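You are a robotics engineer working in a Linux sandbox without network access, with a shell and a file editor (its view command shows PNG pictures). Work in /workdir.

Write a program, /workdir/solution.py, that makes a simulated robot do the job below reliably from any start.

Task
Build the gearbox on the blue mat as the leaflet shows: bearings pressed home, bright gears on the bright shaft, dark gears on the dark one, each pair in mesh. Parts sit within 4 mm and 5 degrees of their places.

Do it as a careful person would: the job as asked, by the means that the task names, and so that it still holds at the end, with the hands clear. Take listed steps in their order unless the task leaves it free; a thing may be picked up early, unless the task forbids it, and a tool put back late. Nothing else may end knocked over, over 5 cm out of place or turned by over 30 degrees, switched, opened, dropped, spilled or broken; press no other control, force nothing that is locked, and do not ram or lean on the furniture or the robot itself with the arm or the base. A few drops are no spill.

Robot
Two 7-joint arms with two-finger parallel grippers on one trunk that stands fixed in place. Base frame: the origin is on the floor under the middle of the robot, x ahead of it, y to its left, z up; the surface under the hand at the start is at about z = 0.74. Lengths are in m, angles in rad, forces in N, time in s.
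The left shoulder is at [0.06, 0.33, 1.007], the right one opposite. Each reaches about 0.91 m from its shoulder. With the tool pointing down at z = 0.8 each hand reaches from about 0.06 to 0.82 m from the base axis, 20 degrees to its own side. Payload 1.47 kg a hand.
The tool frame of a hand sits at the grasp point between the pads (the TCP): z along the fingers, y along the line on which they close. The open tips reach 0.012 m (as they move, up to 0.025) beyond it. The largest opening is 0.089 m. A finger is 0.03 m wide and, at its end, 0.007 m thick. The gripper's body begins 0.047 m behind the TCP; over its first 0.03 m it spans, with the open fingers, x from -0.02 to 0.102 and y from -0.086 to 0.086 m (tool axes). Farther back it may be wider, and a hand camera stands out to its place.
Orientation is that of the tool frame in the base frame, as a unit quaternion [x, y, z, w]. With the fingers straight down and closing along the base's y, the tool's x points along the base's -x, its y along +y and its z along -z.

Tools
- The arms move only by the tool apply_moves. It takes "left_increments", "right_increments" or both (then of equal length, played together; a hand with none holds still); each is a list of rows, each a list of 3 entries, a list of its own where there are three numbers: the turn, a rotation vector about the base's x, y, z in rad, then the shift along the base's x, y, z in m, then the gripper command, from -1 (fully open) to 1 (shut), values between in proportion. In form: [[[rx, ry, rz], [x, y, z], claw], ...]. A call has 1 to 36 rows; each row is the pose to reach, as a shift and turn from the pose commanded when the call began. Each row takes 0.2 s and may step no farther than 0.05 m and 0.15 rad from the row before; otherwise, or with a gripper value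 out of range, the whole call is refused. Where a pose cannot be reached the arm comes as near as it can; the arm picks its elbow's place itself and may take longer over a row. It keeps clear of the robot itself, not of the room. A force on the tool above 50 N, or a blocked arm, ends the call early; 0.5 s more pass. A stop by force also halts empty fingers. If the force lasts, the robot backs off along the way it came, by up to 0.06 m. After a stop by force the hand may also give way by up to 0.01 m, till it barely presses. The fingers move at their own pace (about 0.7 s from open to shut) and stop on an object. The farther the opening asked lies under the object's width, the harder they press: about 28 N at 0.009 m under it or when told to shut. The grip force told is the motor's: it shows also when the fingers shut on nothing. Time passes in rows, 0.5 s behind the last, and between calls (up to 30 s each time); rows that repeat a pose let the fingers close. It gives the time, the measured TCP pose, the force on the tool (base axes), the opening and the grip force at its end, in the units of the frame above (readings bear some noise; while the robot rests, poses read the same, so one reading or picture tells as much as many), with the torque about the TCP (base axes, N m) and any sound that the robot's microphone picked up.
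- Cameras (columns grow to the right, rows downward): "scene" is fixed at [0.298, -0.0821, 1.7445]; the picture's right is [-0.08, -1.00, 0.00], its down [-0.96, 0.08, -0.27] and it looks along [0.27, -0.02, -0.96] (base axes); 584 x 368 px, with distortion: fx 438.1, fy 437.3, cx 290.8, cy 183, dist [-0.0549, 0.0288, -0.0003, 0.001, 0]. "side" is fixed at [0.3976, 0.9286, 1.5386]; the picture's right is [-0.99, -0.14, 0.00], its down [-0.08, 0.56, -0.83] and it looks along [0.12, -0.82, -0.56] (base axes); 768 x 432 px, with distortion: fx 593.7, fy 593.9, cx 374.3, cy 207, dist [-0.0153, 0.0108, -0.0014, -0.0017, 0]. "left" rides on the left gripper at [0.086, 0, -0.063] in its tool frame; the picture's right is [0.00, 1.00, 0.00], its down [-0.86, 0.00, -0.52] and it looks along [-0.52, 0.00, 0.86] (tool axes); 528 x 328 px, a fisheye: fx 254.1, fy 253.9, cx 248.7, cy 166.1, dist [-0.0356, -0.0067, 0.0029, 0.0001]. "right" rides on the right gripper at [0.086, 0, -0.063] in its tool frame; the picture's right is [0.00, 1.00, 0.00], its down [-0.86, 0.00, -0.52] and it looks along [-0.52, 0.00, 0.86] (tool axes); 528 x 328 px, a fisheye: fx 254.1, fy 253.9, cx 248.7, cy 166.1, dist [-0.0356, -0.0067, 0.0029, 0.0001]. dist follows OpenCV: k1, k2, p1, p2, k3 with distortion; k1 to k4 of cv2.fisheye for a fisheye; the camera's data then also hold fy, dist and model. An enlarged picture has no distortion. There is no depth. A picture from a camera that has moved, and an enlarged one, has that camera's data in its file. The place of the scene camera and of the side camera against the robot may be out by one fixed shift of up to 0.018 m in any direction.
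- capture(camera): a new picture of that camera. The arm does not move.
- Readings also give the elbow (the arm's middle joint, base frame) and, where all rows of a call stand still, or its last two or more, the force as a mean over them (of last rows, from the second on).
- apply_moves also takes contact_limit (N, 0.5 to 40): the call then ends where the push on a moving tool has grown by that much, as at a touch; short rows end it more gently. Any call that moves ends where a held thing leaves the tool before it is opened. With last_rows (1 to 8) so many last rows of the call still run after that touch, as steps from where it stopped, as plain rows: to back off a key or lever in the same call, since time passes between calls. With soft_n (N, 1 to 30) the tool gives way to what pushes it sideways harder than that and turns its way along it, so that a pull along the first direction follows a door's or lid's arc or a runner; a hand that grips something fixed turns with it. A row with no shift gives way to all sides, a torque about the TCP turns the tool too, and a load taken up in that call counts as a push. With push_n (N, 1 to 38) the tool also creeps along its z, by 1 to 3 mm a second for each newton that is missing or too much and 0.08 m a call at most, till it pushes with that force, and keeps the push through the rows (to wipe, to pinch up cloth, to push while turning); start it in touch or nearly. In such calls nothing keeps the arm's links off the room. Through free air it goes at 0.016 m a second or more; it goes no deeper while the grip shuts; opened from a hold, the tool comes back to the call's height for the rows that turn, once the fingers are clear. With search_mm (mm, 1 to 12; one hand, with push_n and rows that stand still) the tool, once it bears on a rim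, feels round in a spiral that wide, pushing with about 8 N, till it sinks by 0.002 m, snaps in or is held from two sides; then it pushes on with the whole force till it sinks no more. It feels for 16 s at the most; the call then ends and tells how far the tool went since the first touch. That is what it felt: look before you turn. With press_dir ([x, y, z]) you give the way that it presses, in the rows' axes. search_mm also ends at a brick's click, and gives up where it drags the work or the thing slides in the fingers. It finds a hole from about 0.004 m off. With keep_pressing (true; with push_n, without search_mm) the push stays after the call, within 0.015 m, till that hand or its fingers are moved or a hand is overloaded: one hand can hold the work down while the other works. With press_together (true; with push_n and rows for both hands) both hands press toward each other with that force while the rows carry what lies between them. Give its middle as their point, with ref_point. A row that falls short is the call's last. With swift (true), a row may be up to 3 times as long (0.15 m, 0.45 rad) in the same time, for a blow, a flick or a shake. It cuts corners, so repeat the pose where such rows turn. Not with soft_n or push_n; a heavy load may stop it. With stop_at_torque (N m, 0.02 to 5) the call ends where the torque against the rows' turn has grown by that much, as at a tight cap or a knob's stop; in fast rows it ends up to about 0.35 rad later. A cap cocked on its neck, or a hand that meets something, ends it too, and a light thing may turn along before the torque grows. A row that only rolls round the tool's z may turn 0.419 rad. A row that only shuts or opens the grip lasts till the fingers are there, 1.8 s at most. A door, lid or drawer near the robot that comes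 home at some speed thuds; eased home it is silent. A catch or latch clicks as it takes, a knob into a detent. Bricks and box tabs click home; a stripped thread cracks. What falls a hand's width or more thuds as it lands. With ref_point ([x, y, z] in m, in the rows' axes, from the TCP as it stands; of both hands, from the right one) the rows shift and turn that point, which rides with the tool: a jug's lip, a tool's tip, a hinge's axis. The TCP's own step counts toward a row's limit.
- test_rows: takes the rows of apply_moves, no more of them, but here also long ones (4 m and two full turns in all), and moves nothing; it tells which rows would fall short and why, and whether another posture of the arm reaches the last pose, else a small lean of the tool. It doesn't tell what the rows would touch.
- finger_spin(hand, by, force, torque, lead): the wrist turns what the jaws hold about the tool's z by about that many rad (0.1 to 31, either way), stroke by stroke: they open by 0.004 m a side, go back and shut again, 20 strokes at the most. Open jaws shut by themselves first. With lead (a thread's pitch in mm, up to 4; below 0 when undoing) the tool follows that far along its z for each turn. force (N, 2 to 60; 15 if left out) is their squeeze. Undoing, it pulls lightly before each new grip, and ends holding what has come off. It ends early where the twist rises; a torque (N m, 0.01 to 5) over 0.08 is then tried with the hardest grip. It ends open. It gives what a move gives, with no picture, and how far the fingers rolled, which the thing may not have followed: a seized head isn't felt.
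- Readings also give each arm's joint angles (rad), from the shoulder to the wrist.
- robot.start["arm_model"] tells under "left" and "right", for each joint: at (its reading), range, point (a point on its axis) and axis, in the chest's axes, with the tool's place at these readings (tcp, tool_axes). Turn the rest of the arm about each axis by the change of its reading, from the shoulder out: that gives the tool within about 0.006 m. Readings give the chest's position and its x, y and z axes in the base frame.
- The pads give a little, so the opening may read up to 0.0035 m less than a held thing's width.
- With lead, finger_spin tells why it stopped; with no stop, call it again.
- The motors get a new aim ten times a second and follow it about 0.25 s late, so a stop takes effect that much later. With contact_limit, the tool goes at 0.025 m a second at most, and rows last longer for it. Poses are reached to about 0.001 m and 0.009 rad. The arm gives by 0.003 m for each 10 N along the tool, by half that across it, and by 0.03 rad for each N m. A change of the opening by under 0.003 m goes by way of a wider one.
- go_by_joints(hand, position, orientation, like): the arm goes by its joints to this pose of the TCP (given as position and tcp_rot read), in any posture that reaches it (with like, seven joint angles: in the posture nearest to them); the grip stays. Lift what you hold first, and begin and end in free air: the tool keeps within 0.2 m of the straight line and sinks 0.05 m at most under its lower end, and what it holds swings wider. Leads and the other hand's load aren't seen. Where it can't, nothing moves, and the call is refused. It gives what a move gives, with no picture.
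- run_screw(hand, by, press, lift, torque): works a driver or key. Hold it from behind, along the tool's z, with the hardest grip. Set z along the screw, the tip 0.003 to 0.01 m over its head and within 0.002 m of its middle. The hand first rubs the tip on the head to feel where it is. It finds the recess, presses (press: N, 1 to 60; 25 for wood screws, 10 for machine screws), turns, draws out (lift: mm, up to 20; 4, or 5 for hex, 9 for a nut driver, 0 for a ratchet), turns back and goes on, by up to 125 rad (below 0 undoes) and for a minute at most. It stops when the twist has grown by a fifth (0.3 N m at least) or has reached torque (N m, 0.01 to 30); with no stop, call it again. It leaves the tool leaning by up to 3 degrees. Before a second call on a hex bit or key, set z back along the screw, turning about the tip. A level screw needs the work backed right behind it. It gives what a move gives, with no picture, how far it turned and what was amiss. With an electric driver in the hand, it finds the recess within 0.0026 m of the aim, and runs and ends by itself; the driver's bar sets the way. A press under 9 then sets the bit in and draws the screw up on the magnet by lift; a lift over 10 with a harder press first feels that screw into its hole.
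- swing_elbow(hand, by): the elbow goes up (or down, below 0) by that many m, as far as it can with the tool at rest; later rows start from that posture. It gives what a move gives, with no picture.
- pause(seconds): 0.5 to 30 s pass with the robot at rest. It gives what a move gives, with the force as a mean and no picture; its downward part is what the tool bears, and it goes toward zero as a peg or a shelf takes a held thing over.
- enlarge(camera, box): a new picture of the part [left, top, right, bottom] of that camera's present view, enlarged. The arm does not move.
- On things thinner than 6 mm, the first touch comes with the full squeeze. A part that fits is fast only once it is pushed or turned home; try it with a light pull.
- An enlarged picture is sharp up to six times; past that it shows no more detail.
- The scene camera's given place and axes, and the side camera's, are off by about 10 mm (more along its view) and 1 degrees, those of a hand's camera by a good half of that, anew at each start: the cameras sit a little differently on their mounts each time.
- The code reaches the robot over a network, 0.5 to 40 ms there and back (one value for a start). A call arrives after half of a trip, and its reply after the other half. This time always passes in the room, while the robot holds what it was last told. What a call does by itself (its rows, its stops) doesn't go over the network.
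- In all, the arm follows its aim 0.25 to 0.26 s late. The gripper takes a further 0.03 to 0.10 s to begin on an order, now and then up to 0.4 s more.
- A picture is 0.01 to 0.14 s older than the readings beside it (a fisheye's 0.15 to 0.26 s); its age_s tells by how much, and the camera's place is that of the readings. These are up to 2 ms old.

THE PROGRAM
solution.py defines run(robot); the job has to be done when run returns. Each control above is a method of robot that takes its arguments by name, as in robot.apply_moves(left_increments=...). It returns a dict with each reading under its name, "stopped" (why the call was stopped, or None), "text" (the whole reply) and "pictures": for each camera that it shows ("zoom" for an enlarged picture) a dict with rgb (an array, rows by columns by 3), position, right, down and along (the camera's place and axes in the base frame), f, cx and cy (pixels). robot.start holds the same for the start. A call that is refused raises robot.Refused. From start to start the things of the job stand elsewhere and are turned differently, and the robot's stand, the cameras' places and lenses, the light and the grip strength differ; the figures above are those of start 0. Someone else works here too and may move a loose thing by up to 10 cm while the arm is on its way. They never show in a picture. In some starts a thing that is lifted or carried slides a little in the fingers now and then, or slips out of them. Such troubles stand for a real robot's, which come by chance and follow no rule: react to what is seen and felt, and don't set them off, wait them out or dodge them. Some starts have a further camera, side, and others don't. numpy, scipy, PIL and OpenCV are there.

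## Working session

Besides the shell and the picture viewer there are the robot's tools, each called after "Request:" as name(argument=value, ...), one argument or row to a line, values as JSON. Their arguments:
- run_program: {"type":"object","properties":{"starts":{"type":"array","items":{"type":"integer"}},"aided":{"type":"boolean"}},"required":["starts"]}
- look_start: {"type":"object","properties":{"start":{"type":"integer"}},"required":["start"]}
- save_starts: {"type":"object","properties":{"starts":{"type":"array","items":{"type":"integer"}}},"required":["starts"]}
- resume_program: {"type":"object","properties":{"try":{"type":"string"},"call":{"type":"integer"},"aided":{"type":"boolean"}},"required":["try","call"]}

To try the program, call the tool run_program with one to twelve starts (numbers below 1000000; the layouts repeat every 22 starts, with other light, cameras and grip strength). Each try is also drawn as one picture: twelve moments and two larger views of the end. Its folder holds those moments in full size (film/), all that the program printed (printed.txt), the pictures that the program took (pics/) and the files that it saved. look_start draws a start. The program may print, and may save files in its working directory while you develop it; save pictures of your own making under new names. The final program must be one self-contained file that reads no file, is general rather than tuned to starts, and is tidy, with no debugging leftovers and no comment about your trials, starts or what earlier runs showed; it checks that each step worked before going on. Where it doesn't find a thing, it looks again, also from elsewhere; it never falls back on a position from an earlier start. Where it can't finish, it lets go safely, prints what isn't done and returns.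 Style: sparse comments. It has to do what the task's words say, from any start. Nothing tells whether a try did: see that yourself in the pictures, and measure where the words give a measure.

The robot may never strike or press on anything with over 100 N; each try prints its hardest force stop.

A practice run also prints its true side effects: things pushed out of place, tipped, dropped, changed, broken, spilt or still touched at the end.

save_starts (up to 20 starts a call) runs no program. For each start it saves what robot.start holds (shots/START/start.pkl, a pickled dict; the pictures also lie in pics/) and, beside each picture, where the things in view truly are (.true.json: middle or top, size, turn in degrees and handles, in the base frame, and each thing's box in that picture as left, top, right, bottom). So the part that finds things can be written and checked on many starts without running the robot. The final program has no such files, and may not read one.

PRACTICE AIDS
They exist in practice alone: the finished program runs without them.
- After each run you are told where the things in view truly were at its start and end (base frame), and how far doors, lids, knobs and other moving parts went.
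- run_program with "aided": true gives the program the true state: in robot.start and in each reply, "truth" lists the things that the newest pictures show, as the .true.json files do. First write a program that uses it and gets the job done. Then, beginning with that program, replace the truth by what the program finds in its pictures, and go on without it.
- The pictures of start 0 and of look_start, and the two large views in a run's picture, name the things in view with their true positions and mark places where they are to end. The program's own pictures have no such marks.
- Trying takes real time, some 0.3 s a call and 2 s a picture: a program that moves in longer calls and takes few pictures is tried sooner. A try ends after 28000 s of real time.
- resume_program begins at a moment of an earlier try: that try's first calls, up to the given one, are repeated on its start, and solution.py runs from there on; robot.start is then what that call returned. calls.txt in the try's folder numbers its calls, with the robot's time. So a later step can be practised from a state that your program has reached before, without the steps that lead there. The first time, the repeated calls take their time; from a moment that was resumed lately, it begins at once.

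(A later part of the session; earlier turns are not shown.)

```bash
cd /workdir && cat src/case.py src/parts.py
```

```text
# The case in mm: origin on the table under the bright shaft, the dark shaft toward -y.
RIM, FLOOR, UNDERSIDE = 54, 38, 17
BRIGHT_SEAT, DARK_SEAT, DRUM_HOLE, SPINDLE_HOLE = (0, 0), (0, -39.74), (50.1, -15.05), (27.4, -78.9)
DOWEL_HOLES = ((-41.08, 24.11), (55.2, -100.47))
BOLT_HOLES = ((33.03, 108.24), (-20.99, 108.22), (55.09, 66.21), (-43.06, 66.21), (66.15, 14.12), (78.22, -50.08),
              (12.06, -112.47), (-32.1, -82.28), (-51.21, -28.07))
RIM_HOLES = [(*hole, 5.05) for hole in DOWEL_HOLES] + [(*hole, 2.84) for hole in BOLT_HOLES]
CRANK = (5.9, 68.3)
CHAMBER = np.array([(*BRIGHT_SEAT, 26.5), (*DARK_SEAT, 42), (*SPINDLE_HOLE, 28), (*DRUM_HOLE, 23)])
CLAMPS = (72.6, -62.4)


class Frame:
    """Something that stands on the table; pose is its x, y, z and yaw. Its own places are in mm."""

    def __init__(self, pose):
        self.pose = np.array(pose)
        self.turn = turn_of(self.pose[3] * UP)

    def spot(self, place, height=0):
        return self.pose[:3] + self.turn @ [*place, height] * MM

    def lay(self, points, tangents):
        return self.pose[:3] + points @ self.turn.T * MM, tangents @ self.turn.T

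    def local(self, points):
        return np.moveaxis((points - self.pose[:3]) @ self.turn / MM, -1, 0)


def rim_holes():
    return [circle(np.array([x, y, RIM]), radius, 24) for x, y, radius in RIM_HOLES]


def chamber_corners(grown=0.0):
    outward = heading(around(360))
    widest = CHAMBER[(outward[:, :2] @ CHAMBER[:, :2].T + CHAMBER[:, 2]).argmax(1)]
    return widest[:, :2] + (widest[:, 2:] + grown) * outward[:, :2]


def rim_outline():
    corners = np.concatenate([chamber_corners(), chamber_corners()[:1]])
    length = np.concatenate([[0], np.cumsum(norm(np.diff(corners, axis=0)))])
    stops = np.linspace(0, length[-1], 160, endpoint=False)
    wall = np.stack([*(np.interp(stops, length, column) for column in corners.T), np.full(160, RIM)], 1)
    crank = circle(np.array([*CRANK, RIM]), 38.7, 100)
    return joined([(wall, unit(np.roll(wall, -1, 0) - np.roll(wall, 1, 0))), crank, *rim_holes()])


class CaseShape:
    """Distances in plan (mm) to the case's walls, its body, the clamps' bolts and their bars."""
    HALF, STEP = 190, 0.5

    def __init__(self):
        x, y, _ = np.moveaxis(square_grid(0, self.HALF, self.STEP), -1, 0)

        def disc(place, radius):
            return np.hypot(x - place[0], y - place[1]) < radius

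        def inside(corners):
            cells = np.round((corners[:, ::-1] + self.HALF) / self.STEP * 16).astype(np.int32)
            return cv2.fillPoly(np.zeros(x.shape, np.uint8), [cells], 1, shift=4) > 0

        body = inside(chamber_corners(6.5)) | disc(CRANK, 45.3) | ((abs(x - 5.7) < 30.5) & (abs(y - 100) < 18.5))
        body |= np.any([disc(hole, 7.3) for hole in BOLT_HOLES] + [disc(hole, 10.4) for hole in DOWEL_HOLES], 0)
        body = self.signed(self.signed(body) < 10) < -10
        bars = np.any([(abs(x - 10) < 84) & (abs(y - at) < 17.5) for at in CLAMPS], 0)
        bolts = np.any([disc((end, at), 9.5) for at in CLAMPS for end in (-62, 85.5)], 0)
        layers = body & ~inside(chamber_corners()) & ~disc(CRANK, 38.7), body, bolts, bars
        self.distances = np.dstack([self.signed(layer) for layer in layers]).astype(np.float32)
        self.tops, self.bottoms = np.array([RIM, FLOOR, 27, UNDERSIDE]), np.array([UNDERSIDE, UNDERSIDE, 0, -9])

    def signed(self, mask):
        return (ndimage.distance_transform_edt(~mask) - ndimage.distance_transform_edt(mask) + mask - 0.5) * self.STEP

    def at(self, x, y):
        last = len(self.distances) - 1
        return self.distances[tuple(np.clip(np.round((v + self.HALF) / self.STEP), 0, last).astype(int) for v in (x, y))]


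def locate(pictures, outline, middle, span, step, yaws):
    """The best fit of an outline (mm, on few levels) within span of middle: its score and frame."""
    points, tangents = outline
    cells, best = square_grid(middle[:3], span, step), (-1, None)
    fields = {level: cv2.GaussianBlur(sum(each.plan_edges(cells + level * MM * UP) for each in pictures), (0, 0), 1.0)
              for level in set(points[:, 2])}
    for yaw in yaws:
        turn, score = turn_of(yaw * UP), 0
        for level, field in fields.items():
            on = points[:, 2] == level
            score = score + match(field, points[on] @ turn.T * MM, tangents[on] @ turn.T, step) * on.mean()
        cell = np.unravel_index(score.argmax(), score.shape)
        if score[cell] > best[0]:
            best = score[cell], Frame([*cells[cell], yaw])
    return best


def settle(pictures, outline, frame, reaches):
    """The frame moved and turned on the table till its outline lies on the pictures' edges."""
    def moved(change):
        return Frame(frame.pose + np.insert(change, 2, 0))

    return moved(fit_edges(pictures, lambda change, _: moved(change).lay(*outline), np.zeros(3), np.array([0.02, 0.02, 0.1]), reaches))


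def hole_pixel(picture, points, tangents):
    shifts = square_grid(0, 0.004, 0.0004).reshape(-1, 1, 3)
    guess = shifts[picture.edge_support(points + shifts, tangents).mean(1).argmax(), 0]
    outward = unit(points - points.mean(0))
    x, y, _ = fit_edges([picture], lambda v, _: (points + v * [1, 1, 0] + v[2] * outward, tangents), guess, np.full(3, 0.003), (3, 2))
    pixel = picture.project(points.mean(0) + [x, y, 0])
    return pixel if picture.shows(pixel, 16) else pixel * np.nan


def calibrate(pictures, case):
    """Fits a hand camera's mount to pictures of the rim's holes. Gives the case, and how many holes fit in each."""
    camera, poses = pictures[0].camera, [(picture.place, picture.axes) for picture in pictures]
    guess = np.concatenate([np.zeros(6), case.pose, np.zeros(6 * len(pictures))])
    spread = np.array([0.006] * 3 + [0.012] * 3 + [0.02, 0.02, 0.001, 0.1] + ([0.0003] * 3 + [0.001] * 3) * len(pictures))
    centres = np.array([(x, y, RIM) for x, y, _ in RIM_HOLES])
    sights = []
    for picture in pictures:
        seen = locate([picture], rim_outline(), case.pose, 0.16, 0.001, case.pose[3] + np.arange(-0.07, 0.08, 0.02))[1]
        sights.append([hole_pixel(picture, *seen.lay(*hole)) for hole in rim_holes()])

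    def gaps(values):
        camera.mount = values[:6]
        for picture, (place, axes), error in zip(pictures, poses, values[10:].reshape(-1, 6)):
            picture.place, picture.axes = place + error[:3], axes @ turn_of(error[3:])
        points = Frame(values[6:10]).lay(centres, centres)[0]
        return np.array([picture.project(points) for picture in pictures]) - sights

    def misfit(values, scale):
        return np.concatenate([softened(np.nan_to_num(gaps(values)).ravel() / scale), (values - guess) / spread])

    values = guess
    for scale in (20, 2, 0.25):
        values = least_squares(misfit, values, x_scale=spread, args=[scale]).x
    case = Frame(values[6:10])
    floor = case.lay(*circle(np.array([35, -48, FLOOR]), 12))[0]
    camera.grey = np.median(np.concatenate([each.sample(each.smooth, each.project(floor)) for each in pictures]), 0)
    return case, (norm(gaps(values)) < 0.7).sum(1)
@dataclass(frozen=True)
class Kind:
    """A turned part, in mm."""
    name: str
    stack: tuple  # (radius, top) of its cylinders from the foot up
    marks: tuple  # (radius, height) of its round edges, the one to look for first
    colour: str
    paint: tuple  # (radius, height) of circles of that colour; a third one lies just outside it
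    holds: tuple  # (radius, height of the finger tips) of the ways to hold it, the best first
    teeth: int = 0
    details: tuple = ()  # more edges, seen only from close by

    @property
    def height(self):
        return self.stack[-1][1]

    @property
    def radius(self):
        return max(self.stack)[0]

    @property
    def slender(self):
        return self.height > 1.9 * self.radius

    @property
    def long(self):
        """The others are alike at both ends."""
        return self.height > 40

    @property
    def lying_tilt(self):
        return math.pi / 2 + (2.5 / (self.height - 23) if (9, 23) in self.stack else 0)

    def cylinders(self):
        return [(radius, low, top) for (radius, top), low in zip(self.stack, [0] + [top for _, top in self.stack])]

    def ride(self, tilt):
        """The height of its centre when it touches a table at that tilt."""
        return max(radius * math.sin(tilt) + (self.height / 2 - end) * math.cos(tilt) for radius, *ends in self.cylinders() for end in ends) * MM


def band(inner, outer, level):
    return (0.7 * inner + 0.3 * outer, level), (0.3 * inner + 0.7 * outer, level), (outer + 1.4, level)


def gear(name, teeth, colour, hub, ring):
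    tip = 0.9 * teeth + 1.8
    return Kind(name, ((hub, 2), (tip, 10), (hub, 12)), ((ring, 10.1), (hub, 10.1), (6.8, 11.5)), colour,
                band(hub, ring, 10.1), ((tip - 0.2, 2.5), (tip - 0.2, 4), (tip - 0.2, 5.5)), teeth)


def shaft(name, stub, length, colour):
    return Kind(name, ((6, stub), (9, 23), (6.5, length)), ((4.6, length), (6.5, length - 2.3), (9, 23), (9, stub), (5.2, 0.5)), colour,
                ((2.5, length),), ((6.5, length - 24), (6.5, length - 14)))


BEARING = Kind("bearing", ((14, 10),), ((11.75, 9.3), (8.1, 9.6), (13.8, 9.7), (6.1, 9.4)), "seal", band(8.2, 11.75, 9.3), ((14, 4.5), (14, 5.5)))
COLLAR = Kind("collar", ((11, 9),), ((11, 8.3), (6.6, 8.3)), "gold", band(6.6, 11, 9), ((11, 2.5), (11, 4.5)), details=((10.35, 9), (7.3, 9)))
DOWEL = Kind("dowel", ((5, 20),), ((5, 19.15), (3.15, 19.15), (5, 0.6)), "steel", ((4.1, 19.7),), ((5, 11), (5, 14)),
             details=((4.3, 20), (3.85, 20)))
DRUM = Kind("shift drum", ((6, 16), (16, 70), (7, 84)), ((16, 69.3), (6.2, 84), (16, 16.7), (5.6, 0.3)), "steel", ((3, 84), (13.5, 70)),
            ((16, 51), (16, 60), (7, 73)), details=((15.3, 70), (7, 83.2)))
BRIGHT_SHAFT, DARK_SHAFT = shaft("bright shaft", 20, 102, "steel"), shaft("dark shaft", 20, 92, "dark")
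SPINDLE = shaft("spindle", 16, 62, "gold")
PINION = replace(gear("kick pinion", 22, "gold", 9.9, 15.4), paint=band(6.6, 9.4, 12))
BRIGHT_GEARS = (replace(gear("bright red gear", 13, "seal", 9, 9), marks=((8.85, 12), (7.35, 12), (6.6, 11.3)), paint=band(7.35, 8.85, 12)),
                gear("bright yellow gear", 17, "gold", 9.3, 12.8), gear("bright green gear", 20, "green", 9.3, 14.75),
                gear("bright blue gear", 23, "blue", 10.4, 15.8))
DARK_GEARS = (gear("dark red gear", 31, "red", 14.4, 20), gear("dark yellow gear", 27, "gold", 12.4, 18),
              gear("dark green gear", 24, "green", 10.9, 16.45), gear("dark blue gear", 21, "blue", 9.3, 14.9))
SIGHT_STEP = math.radians(5)
KIT = [BEARING, COLLAR, DOWEL] * 2 + [DRUM, BRIGHT_SHAFT, DARK_SHAFT, SPINDLE, PINION, *BRIGHT_GEARS, *DARK_GEARS]


def slab_gap(*beyond):
    """Distance to a solid, from how far a point lies beyond each of its square-set faces."""
    return np.sqrt(sum(np.maximum(v, 0) ** 2 for v in beyond)) + np.minimum(functools.reduce(np.maximum, beyond), 0)


@dataclass(eq=False)
class Part:
    kind: Kind
    foot: np.ndarray
    axis: np.ndarray
    sights: tuple = ()

    @property
    def score(self):
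        return np.mean([score for score, _ in self.sights])

    @property
    def sure(self):
        enough = 1 if not self.kind.slender and self.score > 0.45 else 2
        return not self.upright or (len(self.sights) >= enough and self.score > 0.33)

    @property
    def upright(self):
        return self.axis[2] > 0.8

    @property
    def centre(self):
        return self.at(self.kind.height / 2)

    def at(self, height):
        return self.foot + height * MM * self.axis

    def moved(self, shift, turn=(0, 0, 0)):
        axis = turn_of(turn) @ self.axis
        return replace(self, foot=self.centre + shift - axis * self.kind.height / 2 * MM, axis=axis)

    def carried(self, position, rotation):
        return Part(self.kind, position + rotation @ self.foot, rotation @ self.axis)

    def relative(self, position, rotation):
        return Part(self.kind, (self.foot - position) @ rotation, self.axis @ rotation)

    def differs(self, other):
        return norm(self.centre - other.centre) > 0.0015 or norm(self.axis - other.axis) > (0.02 if self.kind.long else 0.04)

    def gap(self, points):
        offset = (points - self.foot) / MM
        along = offset @ self.axis
        out = np.sqrt(np.maximum((offset ** 2).sum(-1) - along ** 2, 0))
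        gaps = [slab_gap(out - radius, abs(along - (low + top) / 2) - (top - low) / 2) for radius, low, top in self.kind.cylinders()]
        return np.min(gaps, 0) * MM

    def ring(self, radius, height, count=32):
        axes, (points, tangents) = frame_of(self.axis).T, circle(height * UP, radius, count)
        return self.foot + points @ axes * MM, tangents @ axes

    def balls(self):
        if not self.kind.slender:
            rim = self.ring(self.kind.radius - 5, self.kind.height / 2, 12)[0]
            return np.column_stack([rim, np.full(12, self.kind.height / 2 * MM)])
        return np.array([(*self.at(height), radius * MM) for radius, low, top in self.kind.cylinders()
                         for height in np.arange(low + min(radius, (top - low) / 2), top, radius)])

    def flipped(self):
        return replace(self, foot=self.at(self.kind.height), axis=-self.axis)

    def skin(self):
        return np.concatenate([self.ring(radius, height, 16)[0] for radius, low, top in self.kind.cylinders()
                               for height in np.linspace(low, top, 2 + int(top - low) // 8)])

    def outline(self, eye, close=False):
        """Its edges' points, tangents and sides as in edge_pattern; also for a batch of poses."""
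        points, tangents, sides = edge_pattern(self.kind, close)
        across = unit(np.cross(self.axis, eye - self.centre + 1e-6))
        axes = np.stack(np.broadcast_arrays(np.cross(across, self.axis), across, self.axis), -2)
        points = self.foot[..., None, :] + points @ axes * MM
        angles = np.arccos(np.clip((unit(eye - points) * self.axis[..., None, :]).sum(-1), -1, 1))
        return points, tangents @ axes, sides[np.round(angles / SIGHT_STEP).astype(int), np.arange(sides.shape[1])]


@functools.lru_cache(maxsize=None)
def edge_pattern(kind, close):
    """A kind's edges, x toward the eye; and at each angle of sight the side (0 to 3) of its image that each bounds, -1 if hidden."""
    marks = [(*mark, 0) for mark in kind.marks] + [(*mark, 0 if close else 0.77) for mark in kind.details]
    marks += [(radius, kind.height - height, 0.77) for radius, height, _ in marks if not kind.long]
    pieces = [(*circle(height * UP, radius), np.full(32, least)) for radius, height, least in marks]
    for (radius, low, top), side in itertools.product(kind.cylinders(), (-1, 1)):
        count = int(top - low) // (2 if kind.long else 1)
        least = np.resize([0.1, 0.6, 0.35, 0.85] if kind.slender else [0.77], count)
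        pieces.append((*segment([0, side * radius, low], [0, side * radius, top], count), least))
    points, tangents, least = joined(pieces)
    sides, solid, offsets = [], Part(kind, np.zeros(3), UP), points - kind.height / 2 * UP
    for angle in np.arange(0, math.pi + SIGHT_STEP / 2, SIGHT_STEP):
        sight, upward = np.array([math.sin(angle), 0, math.cos(angle)]), np.array([-math.cos(angle), 0, math.sin(angle)])
        shown = solid.gap((points[:, None] + np.arange(2, 90, 3)[:, None] * sight) * MM).min(1) > -0.0004
        shown &= (math.sin(min(angle, math.pi / 2)) >= least) & ((abs(tangents @ sight) < 0.78) | (tangents[:, 2] > 0.5))
        sides.append(np.where(shown, np.where(abs(tangents @ upward) > abs(tangents[:, 1]), offsets[:, 1] > 0, 2 + (offsets @ upward > 0)), -1))
    return points, tangents, np.array(sides)
```

```bash
cd /workdir && cat src/bench.py src/sight.py
```

```text
MAT_HALF, MAT_FROM_CASE = (260, 375), (106, -5.5)
LEAFLET_HALF, LEAFLET_TOP, LEAFLET_FROM_CASE = 210, (148, 257), (173, 1.5)
RACK_HALF, RACK_STEPS = 95, ((-40, 0, 10), (0, 43, 25))
RACK_HOLES = [(21.5, y, 25, 6.5) for y in (-70.5, -20.5, 24.5, 70)] + [(-22.5, y, 10, 5.7) for y in (-0.5, 48.5)]
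RAY_STOPS = np.concatenate([np.arange(2, 130, 4), np.arange(130, 260, 15)]) * MM


def mat_outline():
    return polygon([(a * MAT_HALF[0], b * MAT_HALF[1], 0) for a, b in ((-1, -1), (-1, 1), (1, 1), (1, -1))], 10)


def leaflet_outline():
    back, top = LEAFLET_TOP
    return polygon([(0, -LEAFLET_HALF, 3), (0, LEAFLET_HALF, 3), (back, LEAFLET_HALF, top), (back, -LEAFLET_HALF, top)], 6)


def rack_outline():
    steps = [polygon([(near, -RACK_HALF, top), (near, RACK_HALF, top), (far, RACK_HALF, top), (far, -RACK_HALF, top)], 4)
             for near, far, top in RACK_STEPS]
    return joined(steps + [circle(np.array(hole[:3]), hole[3], 16) for hole in RACK_HOLES])


class Bench:
    """What stands on the table, as far as it is known."""

    def __init__(self):
        self.shape = CaseShape()
        self.case = self.mat = self.leaflet = self.rack = None
        self.loose, self.fitted = [], []
        self.surveyed = False

    def set_case(self, case):
        self.case = case
        self.mat, self.leaflet = (Frame([*case.spot(place), case.pose[3]]) for place in (MAT_FROM_CASE, LEAFLET_FROM_CASE))

    def room_gap(self, points, board=500):
        x, y, z = self.mat.local(points)
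        left = MAT_HALF[1] + 15 - y
        gaps = [z, MAT_HALF[0] + 13 - x, y + MAT_HALF[1] + 13, slab_gap(left, -MAT_HALF[0] - x, z - 110), slab_gap(left + 15, 40 - x, z - 280)]
        x, y, z = self.leaflet.local(points)
        back, top = LEAFLET_TOP
        face = (z * back - (x + 3) * top) / math.hypot(back, top)
        return np.min([*gaps, slab_gap(np.max([face, -face - board, z - top - 5], 0), abs(y) - LEAFLET_HALF - 2)], 0) * MM

    def fixture_gap(self, points):
        x, y, z = self.case.local(points)
        gaps = slab_gap(self.shape.at(x, y), np.maximum(z[..., None] - self.shape.tops, self.shape.bottoms - z[..., None])).min(-1)
        if self.rack:
            x, y, z = self.rack.local(points)
            for near, far, top in RACK_STEPS:
                gaps = np.minimum(gaps, slab_gap(np.maximum(near - x, x - far), abs(y) - RACK_HALF, z - top))
        return gaps * MM

    def solid_gap(self, points, without=None, board=10):
        """Distance from each point to the nearest known thing, exact up to 0.06; board is the leaflet's thickness."""
        gaps = np.minimum(self.room_gap(points, board), 0.12)
        low = points[..., 2] < TABLE + 0.2
        near = points[low]
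        if len(near):
            least, (first, last) = self.fixture_gap(near), (near.min(0), near.max(0))
            for part in self.loose + self.fitted:
                if part is not without and norm(part.centre - np.clip(part.centre, first, last)) < 0.12:
                    close = abs(near - part.centre).max(1) < 0.12
                    least[close] = np.minimum(least[close], part.gap(near[close]))
            gaps[low] = np.minimum(gaps[low], least)
        return gaps

    def gap(self, points, without=None):
        """As solid_gap, but keeping out from behind the leaflet, and high over what has not been looked at."""
        x, y, z = np.moveaxis(points, -1, 0)
        if self.case is None:
            return np.min([z - TABLE - 0.12, y + 0.47, np.maximum(0.73 - x, z - TABLE - 0.28)], 0)
        return np.minimum(self.solid_gap(points, without, 500), 0.12 if self.surveyed else z - TABLE - 0.11)

    def hidden(self, points, eye, without=None):
        rays = points[..., None, :] + unit(eye - points)[..., None, :] * RAY_STOPS[:, None]
        return (self.solid_gap(rays, without) < -0.0004).any(-1)

    def support(self, points):
        """Height (mm) of the level that a loose part would stand on at each place; nan where none could."""
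        x, y, _ = self.case.local(points)
        inside = self.shape.at(x, y) < -2
        height = np.where(inside[..., :3].any(-1), np.nan, inside[..., 3] * UNDERSIDE)
        if self.rack:
            x, y, _ = self.rack.local(points)
            for near, _, top in RACK_STEPS:
                height[(near + 3 < x) & (x < RACK_STEPS[1][1] - 3) & (abs(y) < RACK_HALF - 3)] = top
        height[self.room_gap(points * [1, 1, 0] + (TABLE + 0.008) * UP) < 0] = np.nan
        return height

    def rack_places(self, kind):
        return [Part(kind, self.rack.spot((x, y), top - 20), UP) for x, y, top, _ in RACK_HOLES if top > 20 and self.rack]

    def in_case(self, points):
        return self.shape.at(*self.case.local(points)[:2])[..., 1] <= 0

    def skyline(self, point):
        """The top of what stands in the case, for a point in it; else of the table."""
        if not self.in_case(point):
            return self.case.pose[2]
        return max([self.case.spot((0, 0), RIM)[2]] + [part.at(part.kind.height)[2] for part in self.fitted])

    def free_spot(self, radius):
        """Where there is room on the table, in easy reach of both arms."""
        middle = self.case.spot((-115, 60))
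        cells = square_grid(middle, 0.16, 0.01).reshape(-1, 3)
        cells = cells[(self.mat.local(cells)[0] > -MAT_HALF[0] - 50) & (self.support(cells) == 0)]
        room = np.min([self.fixture_gap(cells + 0.008 * UP)] + [part.gap(cells + 0.008 * UP) for part in self.loose], 0)
        return cells[(np.minimum(room - radius, 0.04) - 0.08 * norm(cells - middle)).argmax()]

    def rests(self, kind):
        """Ways to put a part down for a better hold, each with its cost. Let go at a tilt, it settles by itself."""
        rests = [(1.5 * kind.long, Part(kind, self.free_spot(kind.radius * MM), UP))]
        spot = self.free_spot(max(kind.radius, kind.height / 2) * MM)
        tilts = [(0.15, 3 if kind.long else 0.6), (0.6, 7), (1.1, 6), (kind.lying_tilt, 2)] if kind.slender else [(0.35, 1), (0.7, 1.5), (1.0, 2)]
        for (tilt, cost), way in itertools.product(tilts, heading(around(12))):
            axis = math.sin(tilt) * way + math.cos(tilt) * UP
            part = Part(kind, spot + kind.ride(tilt) * UP - axis * kind.height / 2 * MM, axis)
            rests.append((cost + (tilt > 1.5) * norm(way - heading(-2.6)), part))
        return rests
PLAN_STEP = 0.0008
LEAST_TINTS = {"red": (0.07, -0.033, -0.037), "seal": (0.036, -0.016, -0.02), "gold": (0.036, 0.014, -0.05),
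               "green": (-0.04, 0.05, -0.01), "blue": (-0.06, -0.012, 0.072)}


def ways(shifts=(), turns=()):
    """The freedoms of a fit: shifts and turns, each as large as is to be expected."""
    return np.array([(*shift, 0, 0, 0) for shift in shifts] + [(0, 0, 0, *turn) for turn in turns])


def ways_on_table(part):
    return ways(0.003 * np.eye(3)[:2], [] if part.upright else [0.06 * UP])


def ways_in_space(part):
    return ways(0.004 * np.eye(3), 0.1 * frame_of(part.axis).T[:2])


def peaks(score, count):
    cells = np.argwhere((score == cv2.dilate(score, np.ones((9, 9)))) & (score > 0.15))
    return sorted(map(tuple, cells), key=lambda cell: -score[cell])[:count]


def ramp(value, low, high):
    return float(np.clip((value - low) / (high - low), 0, 1))


def colour_match(colour, samples):
    levels, tints = samples[:2].mean(1), samples / (samples.sum(1, keepdims=True) + 1e-6) - 1 / 3
    if colour not in LEAST_TINTS:
        shade = ramp(levels.min(), 0.62, 0.8) if colour == "steel" else ramp(levels[0], 0.82, 0.7) * ramp(levels[0], 0.25, 0.35)
        return shade * ramp(norm(tints).max(), 0.05, 0.03)
    least = np.array(LEAST_TINTS[colour])
    amounts = tints @ least / (least @ least)
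    ends = ramp(amounts[2] / max(amounts[:2].min(), 1e-6), 1, 0.7) if len(amounts) > 2 else ramp(levels[0], 0.45, 0.6)
    return ramp(amounts[:2].min(), 0.4, 0.9) * ramp(unit(tints[:2].mean(0)) @ unit(least), 0.86, 0.95) * ends


def tooth_match(part, picture):
    teeth = part.kind.teeth
    colours = picture.sample(picture.smooth, picture.project(part.ring(0.9 * teeth, 9.5, 8 * teeth)[0]))
    power = (abs(np.fft.rfft(colours, axis=0) / len(colours)) ** 2).sum(1)
    return min(1.0, 0.4 + 1.2 * math.sqrt(power[teeth] / (power[8:teeth + 8].sum() + 0.005)))


def paint_match(part, picture):
    """From 0 to 1: how well the colour of the face or the flank is the kind's."""
    kind, sight = part.kind, unit(picture.eye - part.centre)
    if not kind.long and sight @ part.axis < 0:
        part = part.flipped()
    matches = []
    if sight @ part.axis > 0.4:
        matches.append(colour_match(kind.colour, np.array([picture.colour(part.ring(*ring)[0]) for ring in kind.paint])))
    if kind is DARK_SHAFT or (not part.upright and (kind.slender or kind is COLLAR)):
        line, across = segment(part.at(0.3 * kind.height), part.at(0.8 * kind.height), 20)[0], unit(np.cross(part.axis, sight))
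        for side in (-0.6, 0, 0.6) if kind.colour == "steel" else (0,):
            out = kind.holds[0][0] * MM * (side * across + math.sqrt(1 - side ** 2) * np.cross(across, part.axis))
            matches.append(colour_match(kind.colour, picture.colour(line + out)[None]))
    return max(matches, default=0.6)


def seen_outline(bench, part, picture, known=None, close=False):
    """The part's edges that the picture shows; None if too few."""
    points, tangents, sides = part.outline(picture.eye, close)
    shown = (sides >= 0) & picture.shows(picture.project(points)) & picture.past_fingers(points)
    if not shown.any() or (part.upright and not picture.shows(picture.project(part.at(part.kind.height)))):
        return None
    shown[shown] = ~bench.hidden(points[shown], picture.eye, known)
    return (points[shown], tangents[shown], sides[shown]) if shown.sum() > (0.55 if part.upright else 0.35) * (sides >= 0).sum() else None


def fit_shape(bench, part, pictures, freedoms, known=None, span=0.0, close=False):
    """The part moved till its edges lie on those of the pictures, with a score from 0 to 1 for each that shows it; or None."""
    seen = {picture: seen_outline(bench, part, picture, known, close) for picture in pictures}
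    pictures = [picture for picture in pictures if seen[picture] is not None]
    if not pictures:
        return None
    centre, start = part.centre, np.zeros(6)

    def outline(amounts, picture):
        change, (points, tangents, _) = start + amounts @ freedoms, seen[picture]
        turn = turn_of(change[3:])
        return centre + change[:3] + (points - centre) @ turn.T, tangents @ turn.T

    if span:
        shifts = square_grid(0, span, 0.0008).reshape(-1, 3)[:, :2] @ unit(freedoms[:2, :3])
        points, tangents, _ = seen[pictures[0]]
        start[:3] = shifts[pictures[0].edge_support(points[::2] + shifts[:, None], tangents[::2], 0.0009).mean(1).argmax()]
    scale = pictures[0].focus[0] / norm(pictures[0].eye - centre)
    widths = (0.001, 0.0006) if len(freedoms) < 3 else (0.002, 0.0012, 0.0007)
    amounts = fit_edges(pictures, outline, np.zeros(len(freedoms)), np.ones(len(freedoms)), [max(1.5, width * scale) for width in widths + (0.0003,) * close])
    sights = []
    for picture in pictures:
        support, sides = picture.edge_support(*outline(amounts, picture), 0.0007), seen[picture][2]
        weakest = min([support[sides == side].mean() for side in range(4) if (sides == side).sum() > 5] + [1])
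        sights.append((max(support.mean() if part.upright else (support.mean() + weakest) / 2, 0), picture.eye))
    change = start + amounts @ freedoms
    return replace(part.moved(change[:3], change[3:]), sights=tuple(sights))


def sighted(bench, part, pictures, freedoms, known=None, span=0.0):
    """As fit_shape, the scores also weighed by colour and teeth."""
    part = fit_shape(bench, part, pictures, freedoms, known, span)
    if part is not None:
        showing = [picture for picture in pictures if any(np.array_equal(picture.eye, eye) for _, eye in part.sights)]
        paint = np.mean([paint_match(part, each) * (tooth_match(part, each) if part.kind.teeth and part.upright else 1) for each in showing])
        part.sights = tuple((score * paint, eye) for score, eye in part.sights)
    return part


def fair_sight(part, picture):
    sight = picture.eye - part.centre
    return norm(sight) < 0.52 and unit(sight)[2] > 0.6


def clashes(part, other):
    balls = part.balls()
    return (other.gap(balls[:, :3]) - balls[:, 3]).min() < -0.003


# ---- parts that stand on the table

def standing_guesses(bench, picture, kinds):
    middle = at_height(picture.middle(), bench.case.pose[2])
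    cells = square_grid(middle, min(0.2, 0.7 * norm(middle - picture.eye) * picture.size[0] / picture.focus[0]), PLAN_STEP)
    support = cv2.resize(bench.support(cells[1::3, 1::3]), cells.shape[:2], interpolation=cv2.INTER_NEAREST)
    feet, fields, guesses = cells + np.nan_to_num(support)[..., None] * MM * UP, {}, []
    for kind in kinds:
        if kind in (BRIGHT_SHAFT, DARK_SHAFT, SPINDLE):
            guesses += bench.rack_places(kind)
        if kind in (BRIGHT_SHAFT, DARK_SHAFT):
            continue
        level = kind.marks[0][1]
        if round(level / 3) not in fields:
            fields[round(level / 3)] = picture.plan_edges(feet + level * MM * UP)
        rings = joined([circle(0, radius * MM, 64) for radius, height in kind.marks if abs(height - level) < 2])
        score = match(fields[round(level / 3)], *rings, PLAN_STEP) * np.isfinite(support)
        guesses += [Part(kind, feet[cell].copy(), UP) for cell in peaks(score, 16 if kind.slender else 4)]
    return guesses


def recheck(bench, picture):
    """Corrects the known standing parts by a picture, and forgets those that it shows are not there."""
    for part in sorted((each for each in bench.loose if each.upright), key=lambda each: each.score):
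        found = sighted(bench, part, [picture], ways_on_table(part), part, 0.004) if fair_sight(part, picture) else None
        if found is None:
            continue
        if found.score < (0.15 if part.sure else 0.24):
            bench.loose.remove(part)
            continue
        if norm(picture.eye - part.centre) < 1.2 * min(norm(eye - part.centre) for _, eye in part.sights) + 0.05:
            part.foot, part.axis = found.foot, found.axis
        part.sights += found.sights


def discover(bench, picture, kinds):
    """Adds the standing parts that a picture shows, in place of weaker ones at the same spot."""
    found = []
    for guess in standing_guesses(bench, picture, kinds):
        rivals = [part for part in bench.loose if clashes(guess, part)]
        if any(part.score > 0.6 or part.kind == guess.kind for part in rivals):
            continue
        if fair_sight(guess, picture) and paint_match(guess, picture) > 0.15:
            found.append(sighted(bench, guess, [picture], ways_on_table(guess), next(iter(rivals), None), 0.007 * guess.kind.long))
    for part in sorted((each for each in found if each and each.score > 0.33), key=lambda each: -each.score):
        rivals = [other for other in bench.loose if clashes(part, other)]
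        if all(part.score > other.score + 0.1 * other.sure for other in rivals) and not any(clashes(part, other) for other in bench.fitted):
            if rivals or seen_outline(bench, part, picture) is not None:
                bench.loose = [other for other in bench.loose if other not in rivals] + [part]


# ---- parts that lie anyhow

def aspects(kind):
    """Axes, in a camera's frame, for all the ways that a kind can look."""
    reach, axes = max(kind.height / 2, kind.radius), []
    for tilt in (0.6, 0.9, 1.15, 1.57) if kind.slender else (0.2, 0.55, 0.8, 1.0, 1.2, 1.45):
        count = min(math.ceil(2 * reach * math.sin(tilt)), 72 if kind.slender else 20)
        axes += list(heading(around(count)) * math.sin(tilt) - math.cos(tilt) * UP)
    return np.array(axes)


def in_sight(bench, guess, picture, known=None):
    near = guess.centre + 0.015 * unit(picture.eye - guess.centre)
    return fair_sight(guess, picture) and picture.shows(picture.project(near), 10) and not bench.hidden(near[None], picture.eye, known)[0]


def fallen_guesses(bench, picture, kind, count=6):
    """Poses in which the picture may show the part; their depth and their slope toward the eye are rough."""
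    middle, axes, stride = picture.middle() - picture.eye, aspects(kind), 3 if kind.long else 2
    view, pixel = frame_of(unit(middle)), 0.0007 / norm(middle)
    angles = square_grid(0, math.atan(0.55 * picture.size[0] / picture.focus[0]), pixel)
    rays = (angles * np.sinc(norm(angles) / math.pi)[..., None] + np.cos(norm(angles))[..., None] * UP) @ view.T
    field, pad = picture.plan_edges(picture.eye + rays, True), 130
    maps = [np.maximum(field @ way - 0.6 * norm(field), 0) for way in doubled(heading(around(12) / 2)).astype(np.float32)]
    maps = np.array([cv2.GaussianBlur(cv2.dilate(each, np.ones((3, 3))), (0, 0), 0.5 * stride) for each in maps]) / 0.4
    maps = np.pad(maps - 0.8 * cv2.GaussianBlur(maps.mean(0), (0, 0), 4), ((0, 0), (pad, pad), (pad, pad)))
    points, tangents, sides = (values[:, ::2] for values in Part(kind, -axes * kind.height / 2 * MM, axes).outline(-0.3 * UP))
    channels = np.round(np.arctan2(-tangents[..., 1], tangents[..., 0]) / math.pi * 12).astype(int) % 12
    busy = cv2.GaussianBlur(norm(field), (0, 0), kind.radius)[::stride, ::stride] > 0.03
    found = []
    for distance in norm(middle) * 0.93 ** np.arange(-3, 7):
        centres, likely = picture.eye + distance * rays[::stride, ::stride], busy.copy()
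        likely[busy] = abs(bench.solid_gap(centres[busy]) - 0.01) < 0.019
        cells = np.ravel_multi_index(stride * np.argwhere(likely).T + pad, maps.shape[1:])
        offsets = np.clip(np.round(points[..., :2] / distance / pixel).astype(int), -pad, pad) @ [maps.shape[2], 1] + channels * maps[0].size
        scores = []
        for offset, side in zip(offsets, sides):
            members = (side[side >= 0, None] == np.unique(side[side >= 0])).astype(np.float32)
            means = maps.ravel()[cells[:, None] + offset[side >= 0]] @ (members / members.sum(0))
            scores.append(0.75 * means.mean(1) + 0.25 * means.min(1))
        best, which = np.zeros(busy.shape), np.zeros(busy.shape, int)
        best[likely], which[likely] = np.max(scores, 0), np.argmax(scores, 0)
        for cell in peaks(best, 2 * count):
            axis = view @ frame_of(unit(centres[cell] - picture.eye) @ view) @ axes[which[cell]]
            guess = Part(kind, centres[cell] - axis * kind.height / 2 * MM, axis)
            if in_sight(bench, guess, picture):
                found.append((best[cell] * (0.3 + paint_match(guess, picture)), guess))
    guesses = []
    for _, guess in sorted(found, key=lambda each: -each[0]):
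        if all(norm(unit(guess.centre - picture.eye) - unit(other.centre - picture.eye)) > 0.025 for other in guesses):
            guesses.append(guess)
    return guesses[:count]


def best_pose(part, pictures, changes):
    """Of these changes (shift, turn) to a part's pose, the one whose edges the pictures bear out best."""
    moved, total = part.moved(changes[:, :3], changes[:, 3:]), 0
    for picture in pictures:
        points, tangents, sides = (values[:, ::3] for values in moved.outline(picture.eye))
        shown = (sides >= 0) & picture.shows(picture.project(points)) & picture.past_fingers(points)
        total = total + (picture.edge_support(points, tangents, crisp=True) * shown).sum(1) / (shown.sum(1) + 8)
    return replace(moved, foot=moved.foot[total.argmax()], axis=moved.axis[total.argmax()])


def lattice(*spans):
    """All sums of one step out of each span; a span is a change and the multiples of it."""
    return sum(np.multiply.outer(steps, change) for (change, _), steps in zip(spans, np.meshgrid(*(span[1] for span in spans)))).reshape(-1, 6)


def free_fit(bench, guess, pictures, known):
    kind, ray = guess.kind, unit(guess.centre - pictures[0].eye)
    depth, slope = ways([ray], [unit(np.cross(guess.axis, ray))])
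    part = best_pose(guess, pictures, lattice((depth, np.arange(-0.03, 0.031, 0.003)), (slope, np.arange(-1.7, 1.71, 0.1 if kind.long else 0.2))))
    scatter = np.random.default_rng(0).normal(size=(250, 5)) * [1, 1, 1, *[1 if kind.long else 2.5] * 2]
    scatter[0] = 0
    for size in (0.5, 0.35, 0.2):
        part = best_pose(part, pictures, size * scatter @ ways_in_space(part))
        if kind.long:
            part = best_pose(part, pictures, lattice((ways([part.axis])[0], np.arange(-0.024, 0.025, 0.0008))))
    part = fit_shape(bench, part if kind.long or part.axis[2] > 0 else part.flipped(), pictures, ways_in_space(part), known)
    return part and sighted(bench, part, pictures, ways_in_space(part), known)


def level_fits(bench, part, pictures, known):
    """The part standing or lying on the level that it is nearest to."""
    tilt = 0 if part.upright else part.kind.lying_tilt
    axis = math.sin(tilt) * unit(part.axis * [1, 1, 0]) + math.cos(tilt) * UP
    for level in {0, np.nan_to_num(bench.support(part.centre[None])[0])}:
        centre = at_height(part.centre, bench.case.pose[2] + level * MM + part.kind.ride(tilt))
        if abs(centre[2] - part.centre[2]) < 0.006:
            guess = Part(part.kind, centre - axis * part.kind.height / 2 * MM, axis)
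            yield sighted(bench, guess, pictures, ways_on_table(guess), known, 0.003)


def placed_in_space(bench, guess, pictures, known=None):
    """A rough guess fitted to all the pictures that show it; None unless it rests on something."""
    pictures = [each for each in pictures if in_sight(bench, guess, each, known)][:4]
    if len(pictures) < 2:
        return None
    fits = [free_fit(bench, start, pictures, known) for start in (guess, guess.flipped())[:1 + guess.kind.long]]
    free = max(filter(None, fits), key=lambda fit: fit.score, default=None)
    if free is None:
        return None
    fits = [(0.05 + fit.score, fit) for fit in level_fits(bench, free, pictures, known) if fit] + [(free.score, free)]
    fits = [(score, fit) for score, fit in fits if abs(bench.solid_gap(fit.skin(), known).min()) < 0.005]
    return max(fits, key=lambda each: each[0])[1] if fits else None


# ---- a part in the fingers, and in the case

def ways_in_fingers(rotation):
    x, y, z = rotation.T
    return ways([0.002 * x, 0.002 * z, 0.001 * y], [0.03 * y])


def slipped_pose(bench, load, picture):
    """Of all the ways that a part can have slid and swung between the pads, the one that the picture bears out best."""
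    position, rotation = picture.tool()
    closing, fits = rotation[:, 1], []
    lever = load.centre - load.at(np.clip((position + 0.02 * rotation[:, 2] - load.foot) @ load.axis / MM, 0, load.kind.height))
    ahead, down, swing = ways([np.cross(closing, UP), -UP], [closing])
    for first in np.arange(-1.8, 1.8, 0.4):
        angles = first + np.arange(0, 0.4, 0.033 if load.kind.long else 0.08)
        changes = lattice((ahead, np.arange(-0.005, 0.0051, 0.001)), (down, np.arange(-0.004, 0.0131, 0.001)), (swing, angles))
        changes[:, :3] += turn_of(changes[:, 3:]) @ lever - lever
        fits.append(fit_shape(bench, best_pose(load, [picture], changes), [picture], ways_in_fingers(rotation)))
    return max(filter(None, fits), key=lambda fit: fit.score, default=None)


def case_offset(bench, picture, load=None):
    """How far the case lies from where it is thought to be, as seen in this one picture."""
    points, tangents = bench.case.lay(*joined(rim_holes()))
    shown = picture.shows(picture.project(points), 8) & picture.past_fingers(points) & ~bench.hidden(points, picture.eye)
    if load is not None:
        shown &= load.gap(points[:, None] + unit(picture.eye - points)[:, None] * RAY_STOPS[:, None]).min(1) > 0.001
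    if shown.sum() < 40:
        return np.zeros(3)
    offset = fit_edges([picture], lambda shift, _: (points[shown] + shift, tangents[shown]), np.zeros(3), np.full(3, 0.001), (6, 3, 2))
    support = picture.edge_support(points[shown] + offset, tangents[shown], 0.0005).mean()
    trace("case offset", offset * 1e3, shown.sum(), support)
    return offset if support > 0.5 and norm(offset) < 0.003 else np.zeros(3)


def seen_above(bench, home, picture, most):
    """The part as the picture shows it at its place or up to most above; None if it doesn't."""
    offset, fits = case_offset(bench, picture), []
    known = next((part for part in bench.fitted if norm(part.foot - home.foot) < 1e-6), None)
    for high in np.arange(0, most, 0.002):
        fit = fit_shape(bench, home.moved(offset + high * UP), [picture], ways([0.004 * UP, *0.0002 * np.eye(3)[:2]]), known)
        if fit:
            fits.append((fit.score - 0.05 * (high > 0) - 2 * high, fit.moved(-offset)))
    score, best = max(fits, key=lambda each: each[0], default=(0, None))
    trace("above", best, best and (best.foot - home.foot) * 1e3)
    return best if score > 0.3 and best.foot[2] > home.foot[2] - 0.002 else None


class Coverage:
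    """How well the pictures of a search have shown each place of the table."""

    def __init__(self, bench, focus):
        cells = square_grid(bench.mat.spot((-100, 0)), 0.42, 0.02)
        heights, (x, y, _) = bench.support(cells), bench.mat.local(cells)
        if focus is not None:
            heights[bench.in_case(cells)] = RIM
        self.bench, self.pictures = bench, []
        self.cells = cells + (np.nan_to_num(heights)[..., None] + 14) * MM * UP
        self.interest = np.isfinite(heights) * np.clip(1.2 + (MAT_HALF[0] + x) / 180, 0, 1) * (abs(y) < MAT_HALF[1] + 30)
        if focus is not None:
            self.interest *= 0.1 + np.exp(-(norm((cells - focus)[..., :2]) / 0.15) ** 2)
        self.unseen = np.ones(heights.shape)

    @property
    def open_share(self):
        return (self.interest * self.unseen).sum() / self.interest.sum()

    def add(self, picture):
        self.pictures.append(picture)
        sight = picture.eye - self.cells
        shown = (self.interest > 0) & (norm(sight) < 0.5) & (unit(sight)[..., 2] > 0.65) & picture.past_fingers(self.cells)
        shown &= picture.shows(picture.project(self.cells), 30) & picture.shows(picture.project(self.cells + 0.05 * UP), 10)
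        shown[shown] = ~self.bench.hidden(self.cells[shown], picture.eye)
        self.unseen[shown] *= 0.15

    def next_target(self, near, blur):
        gain = cv2.GaussianBlur(self.interest * self.unseen ** 2, (0, 0), blur) * (self.interest > 0)
        target = self.cells[np.unravel_index((gain / (1 + norm(self.cells - near))).argmax(), gain.shape)]
        self.unseen *= 1 - 0.6 * np.exp(-(norm(self.cells - target) / 0.07) ** 2)
        return target
```

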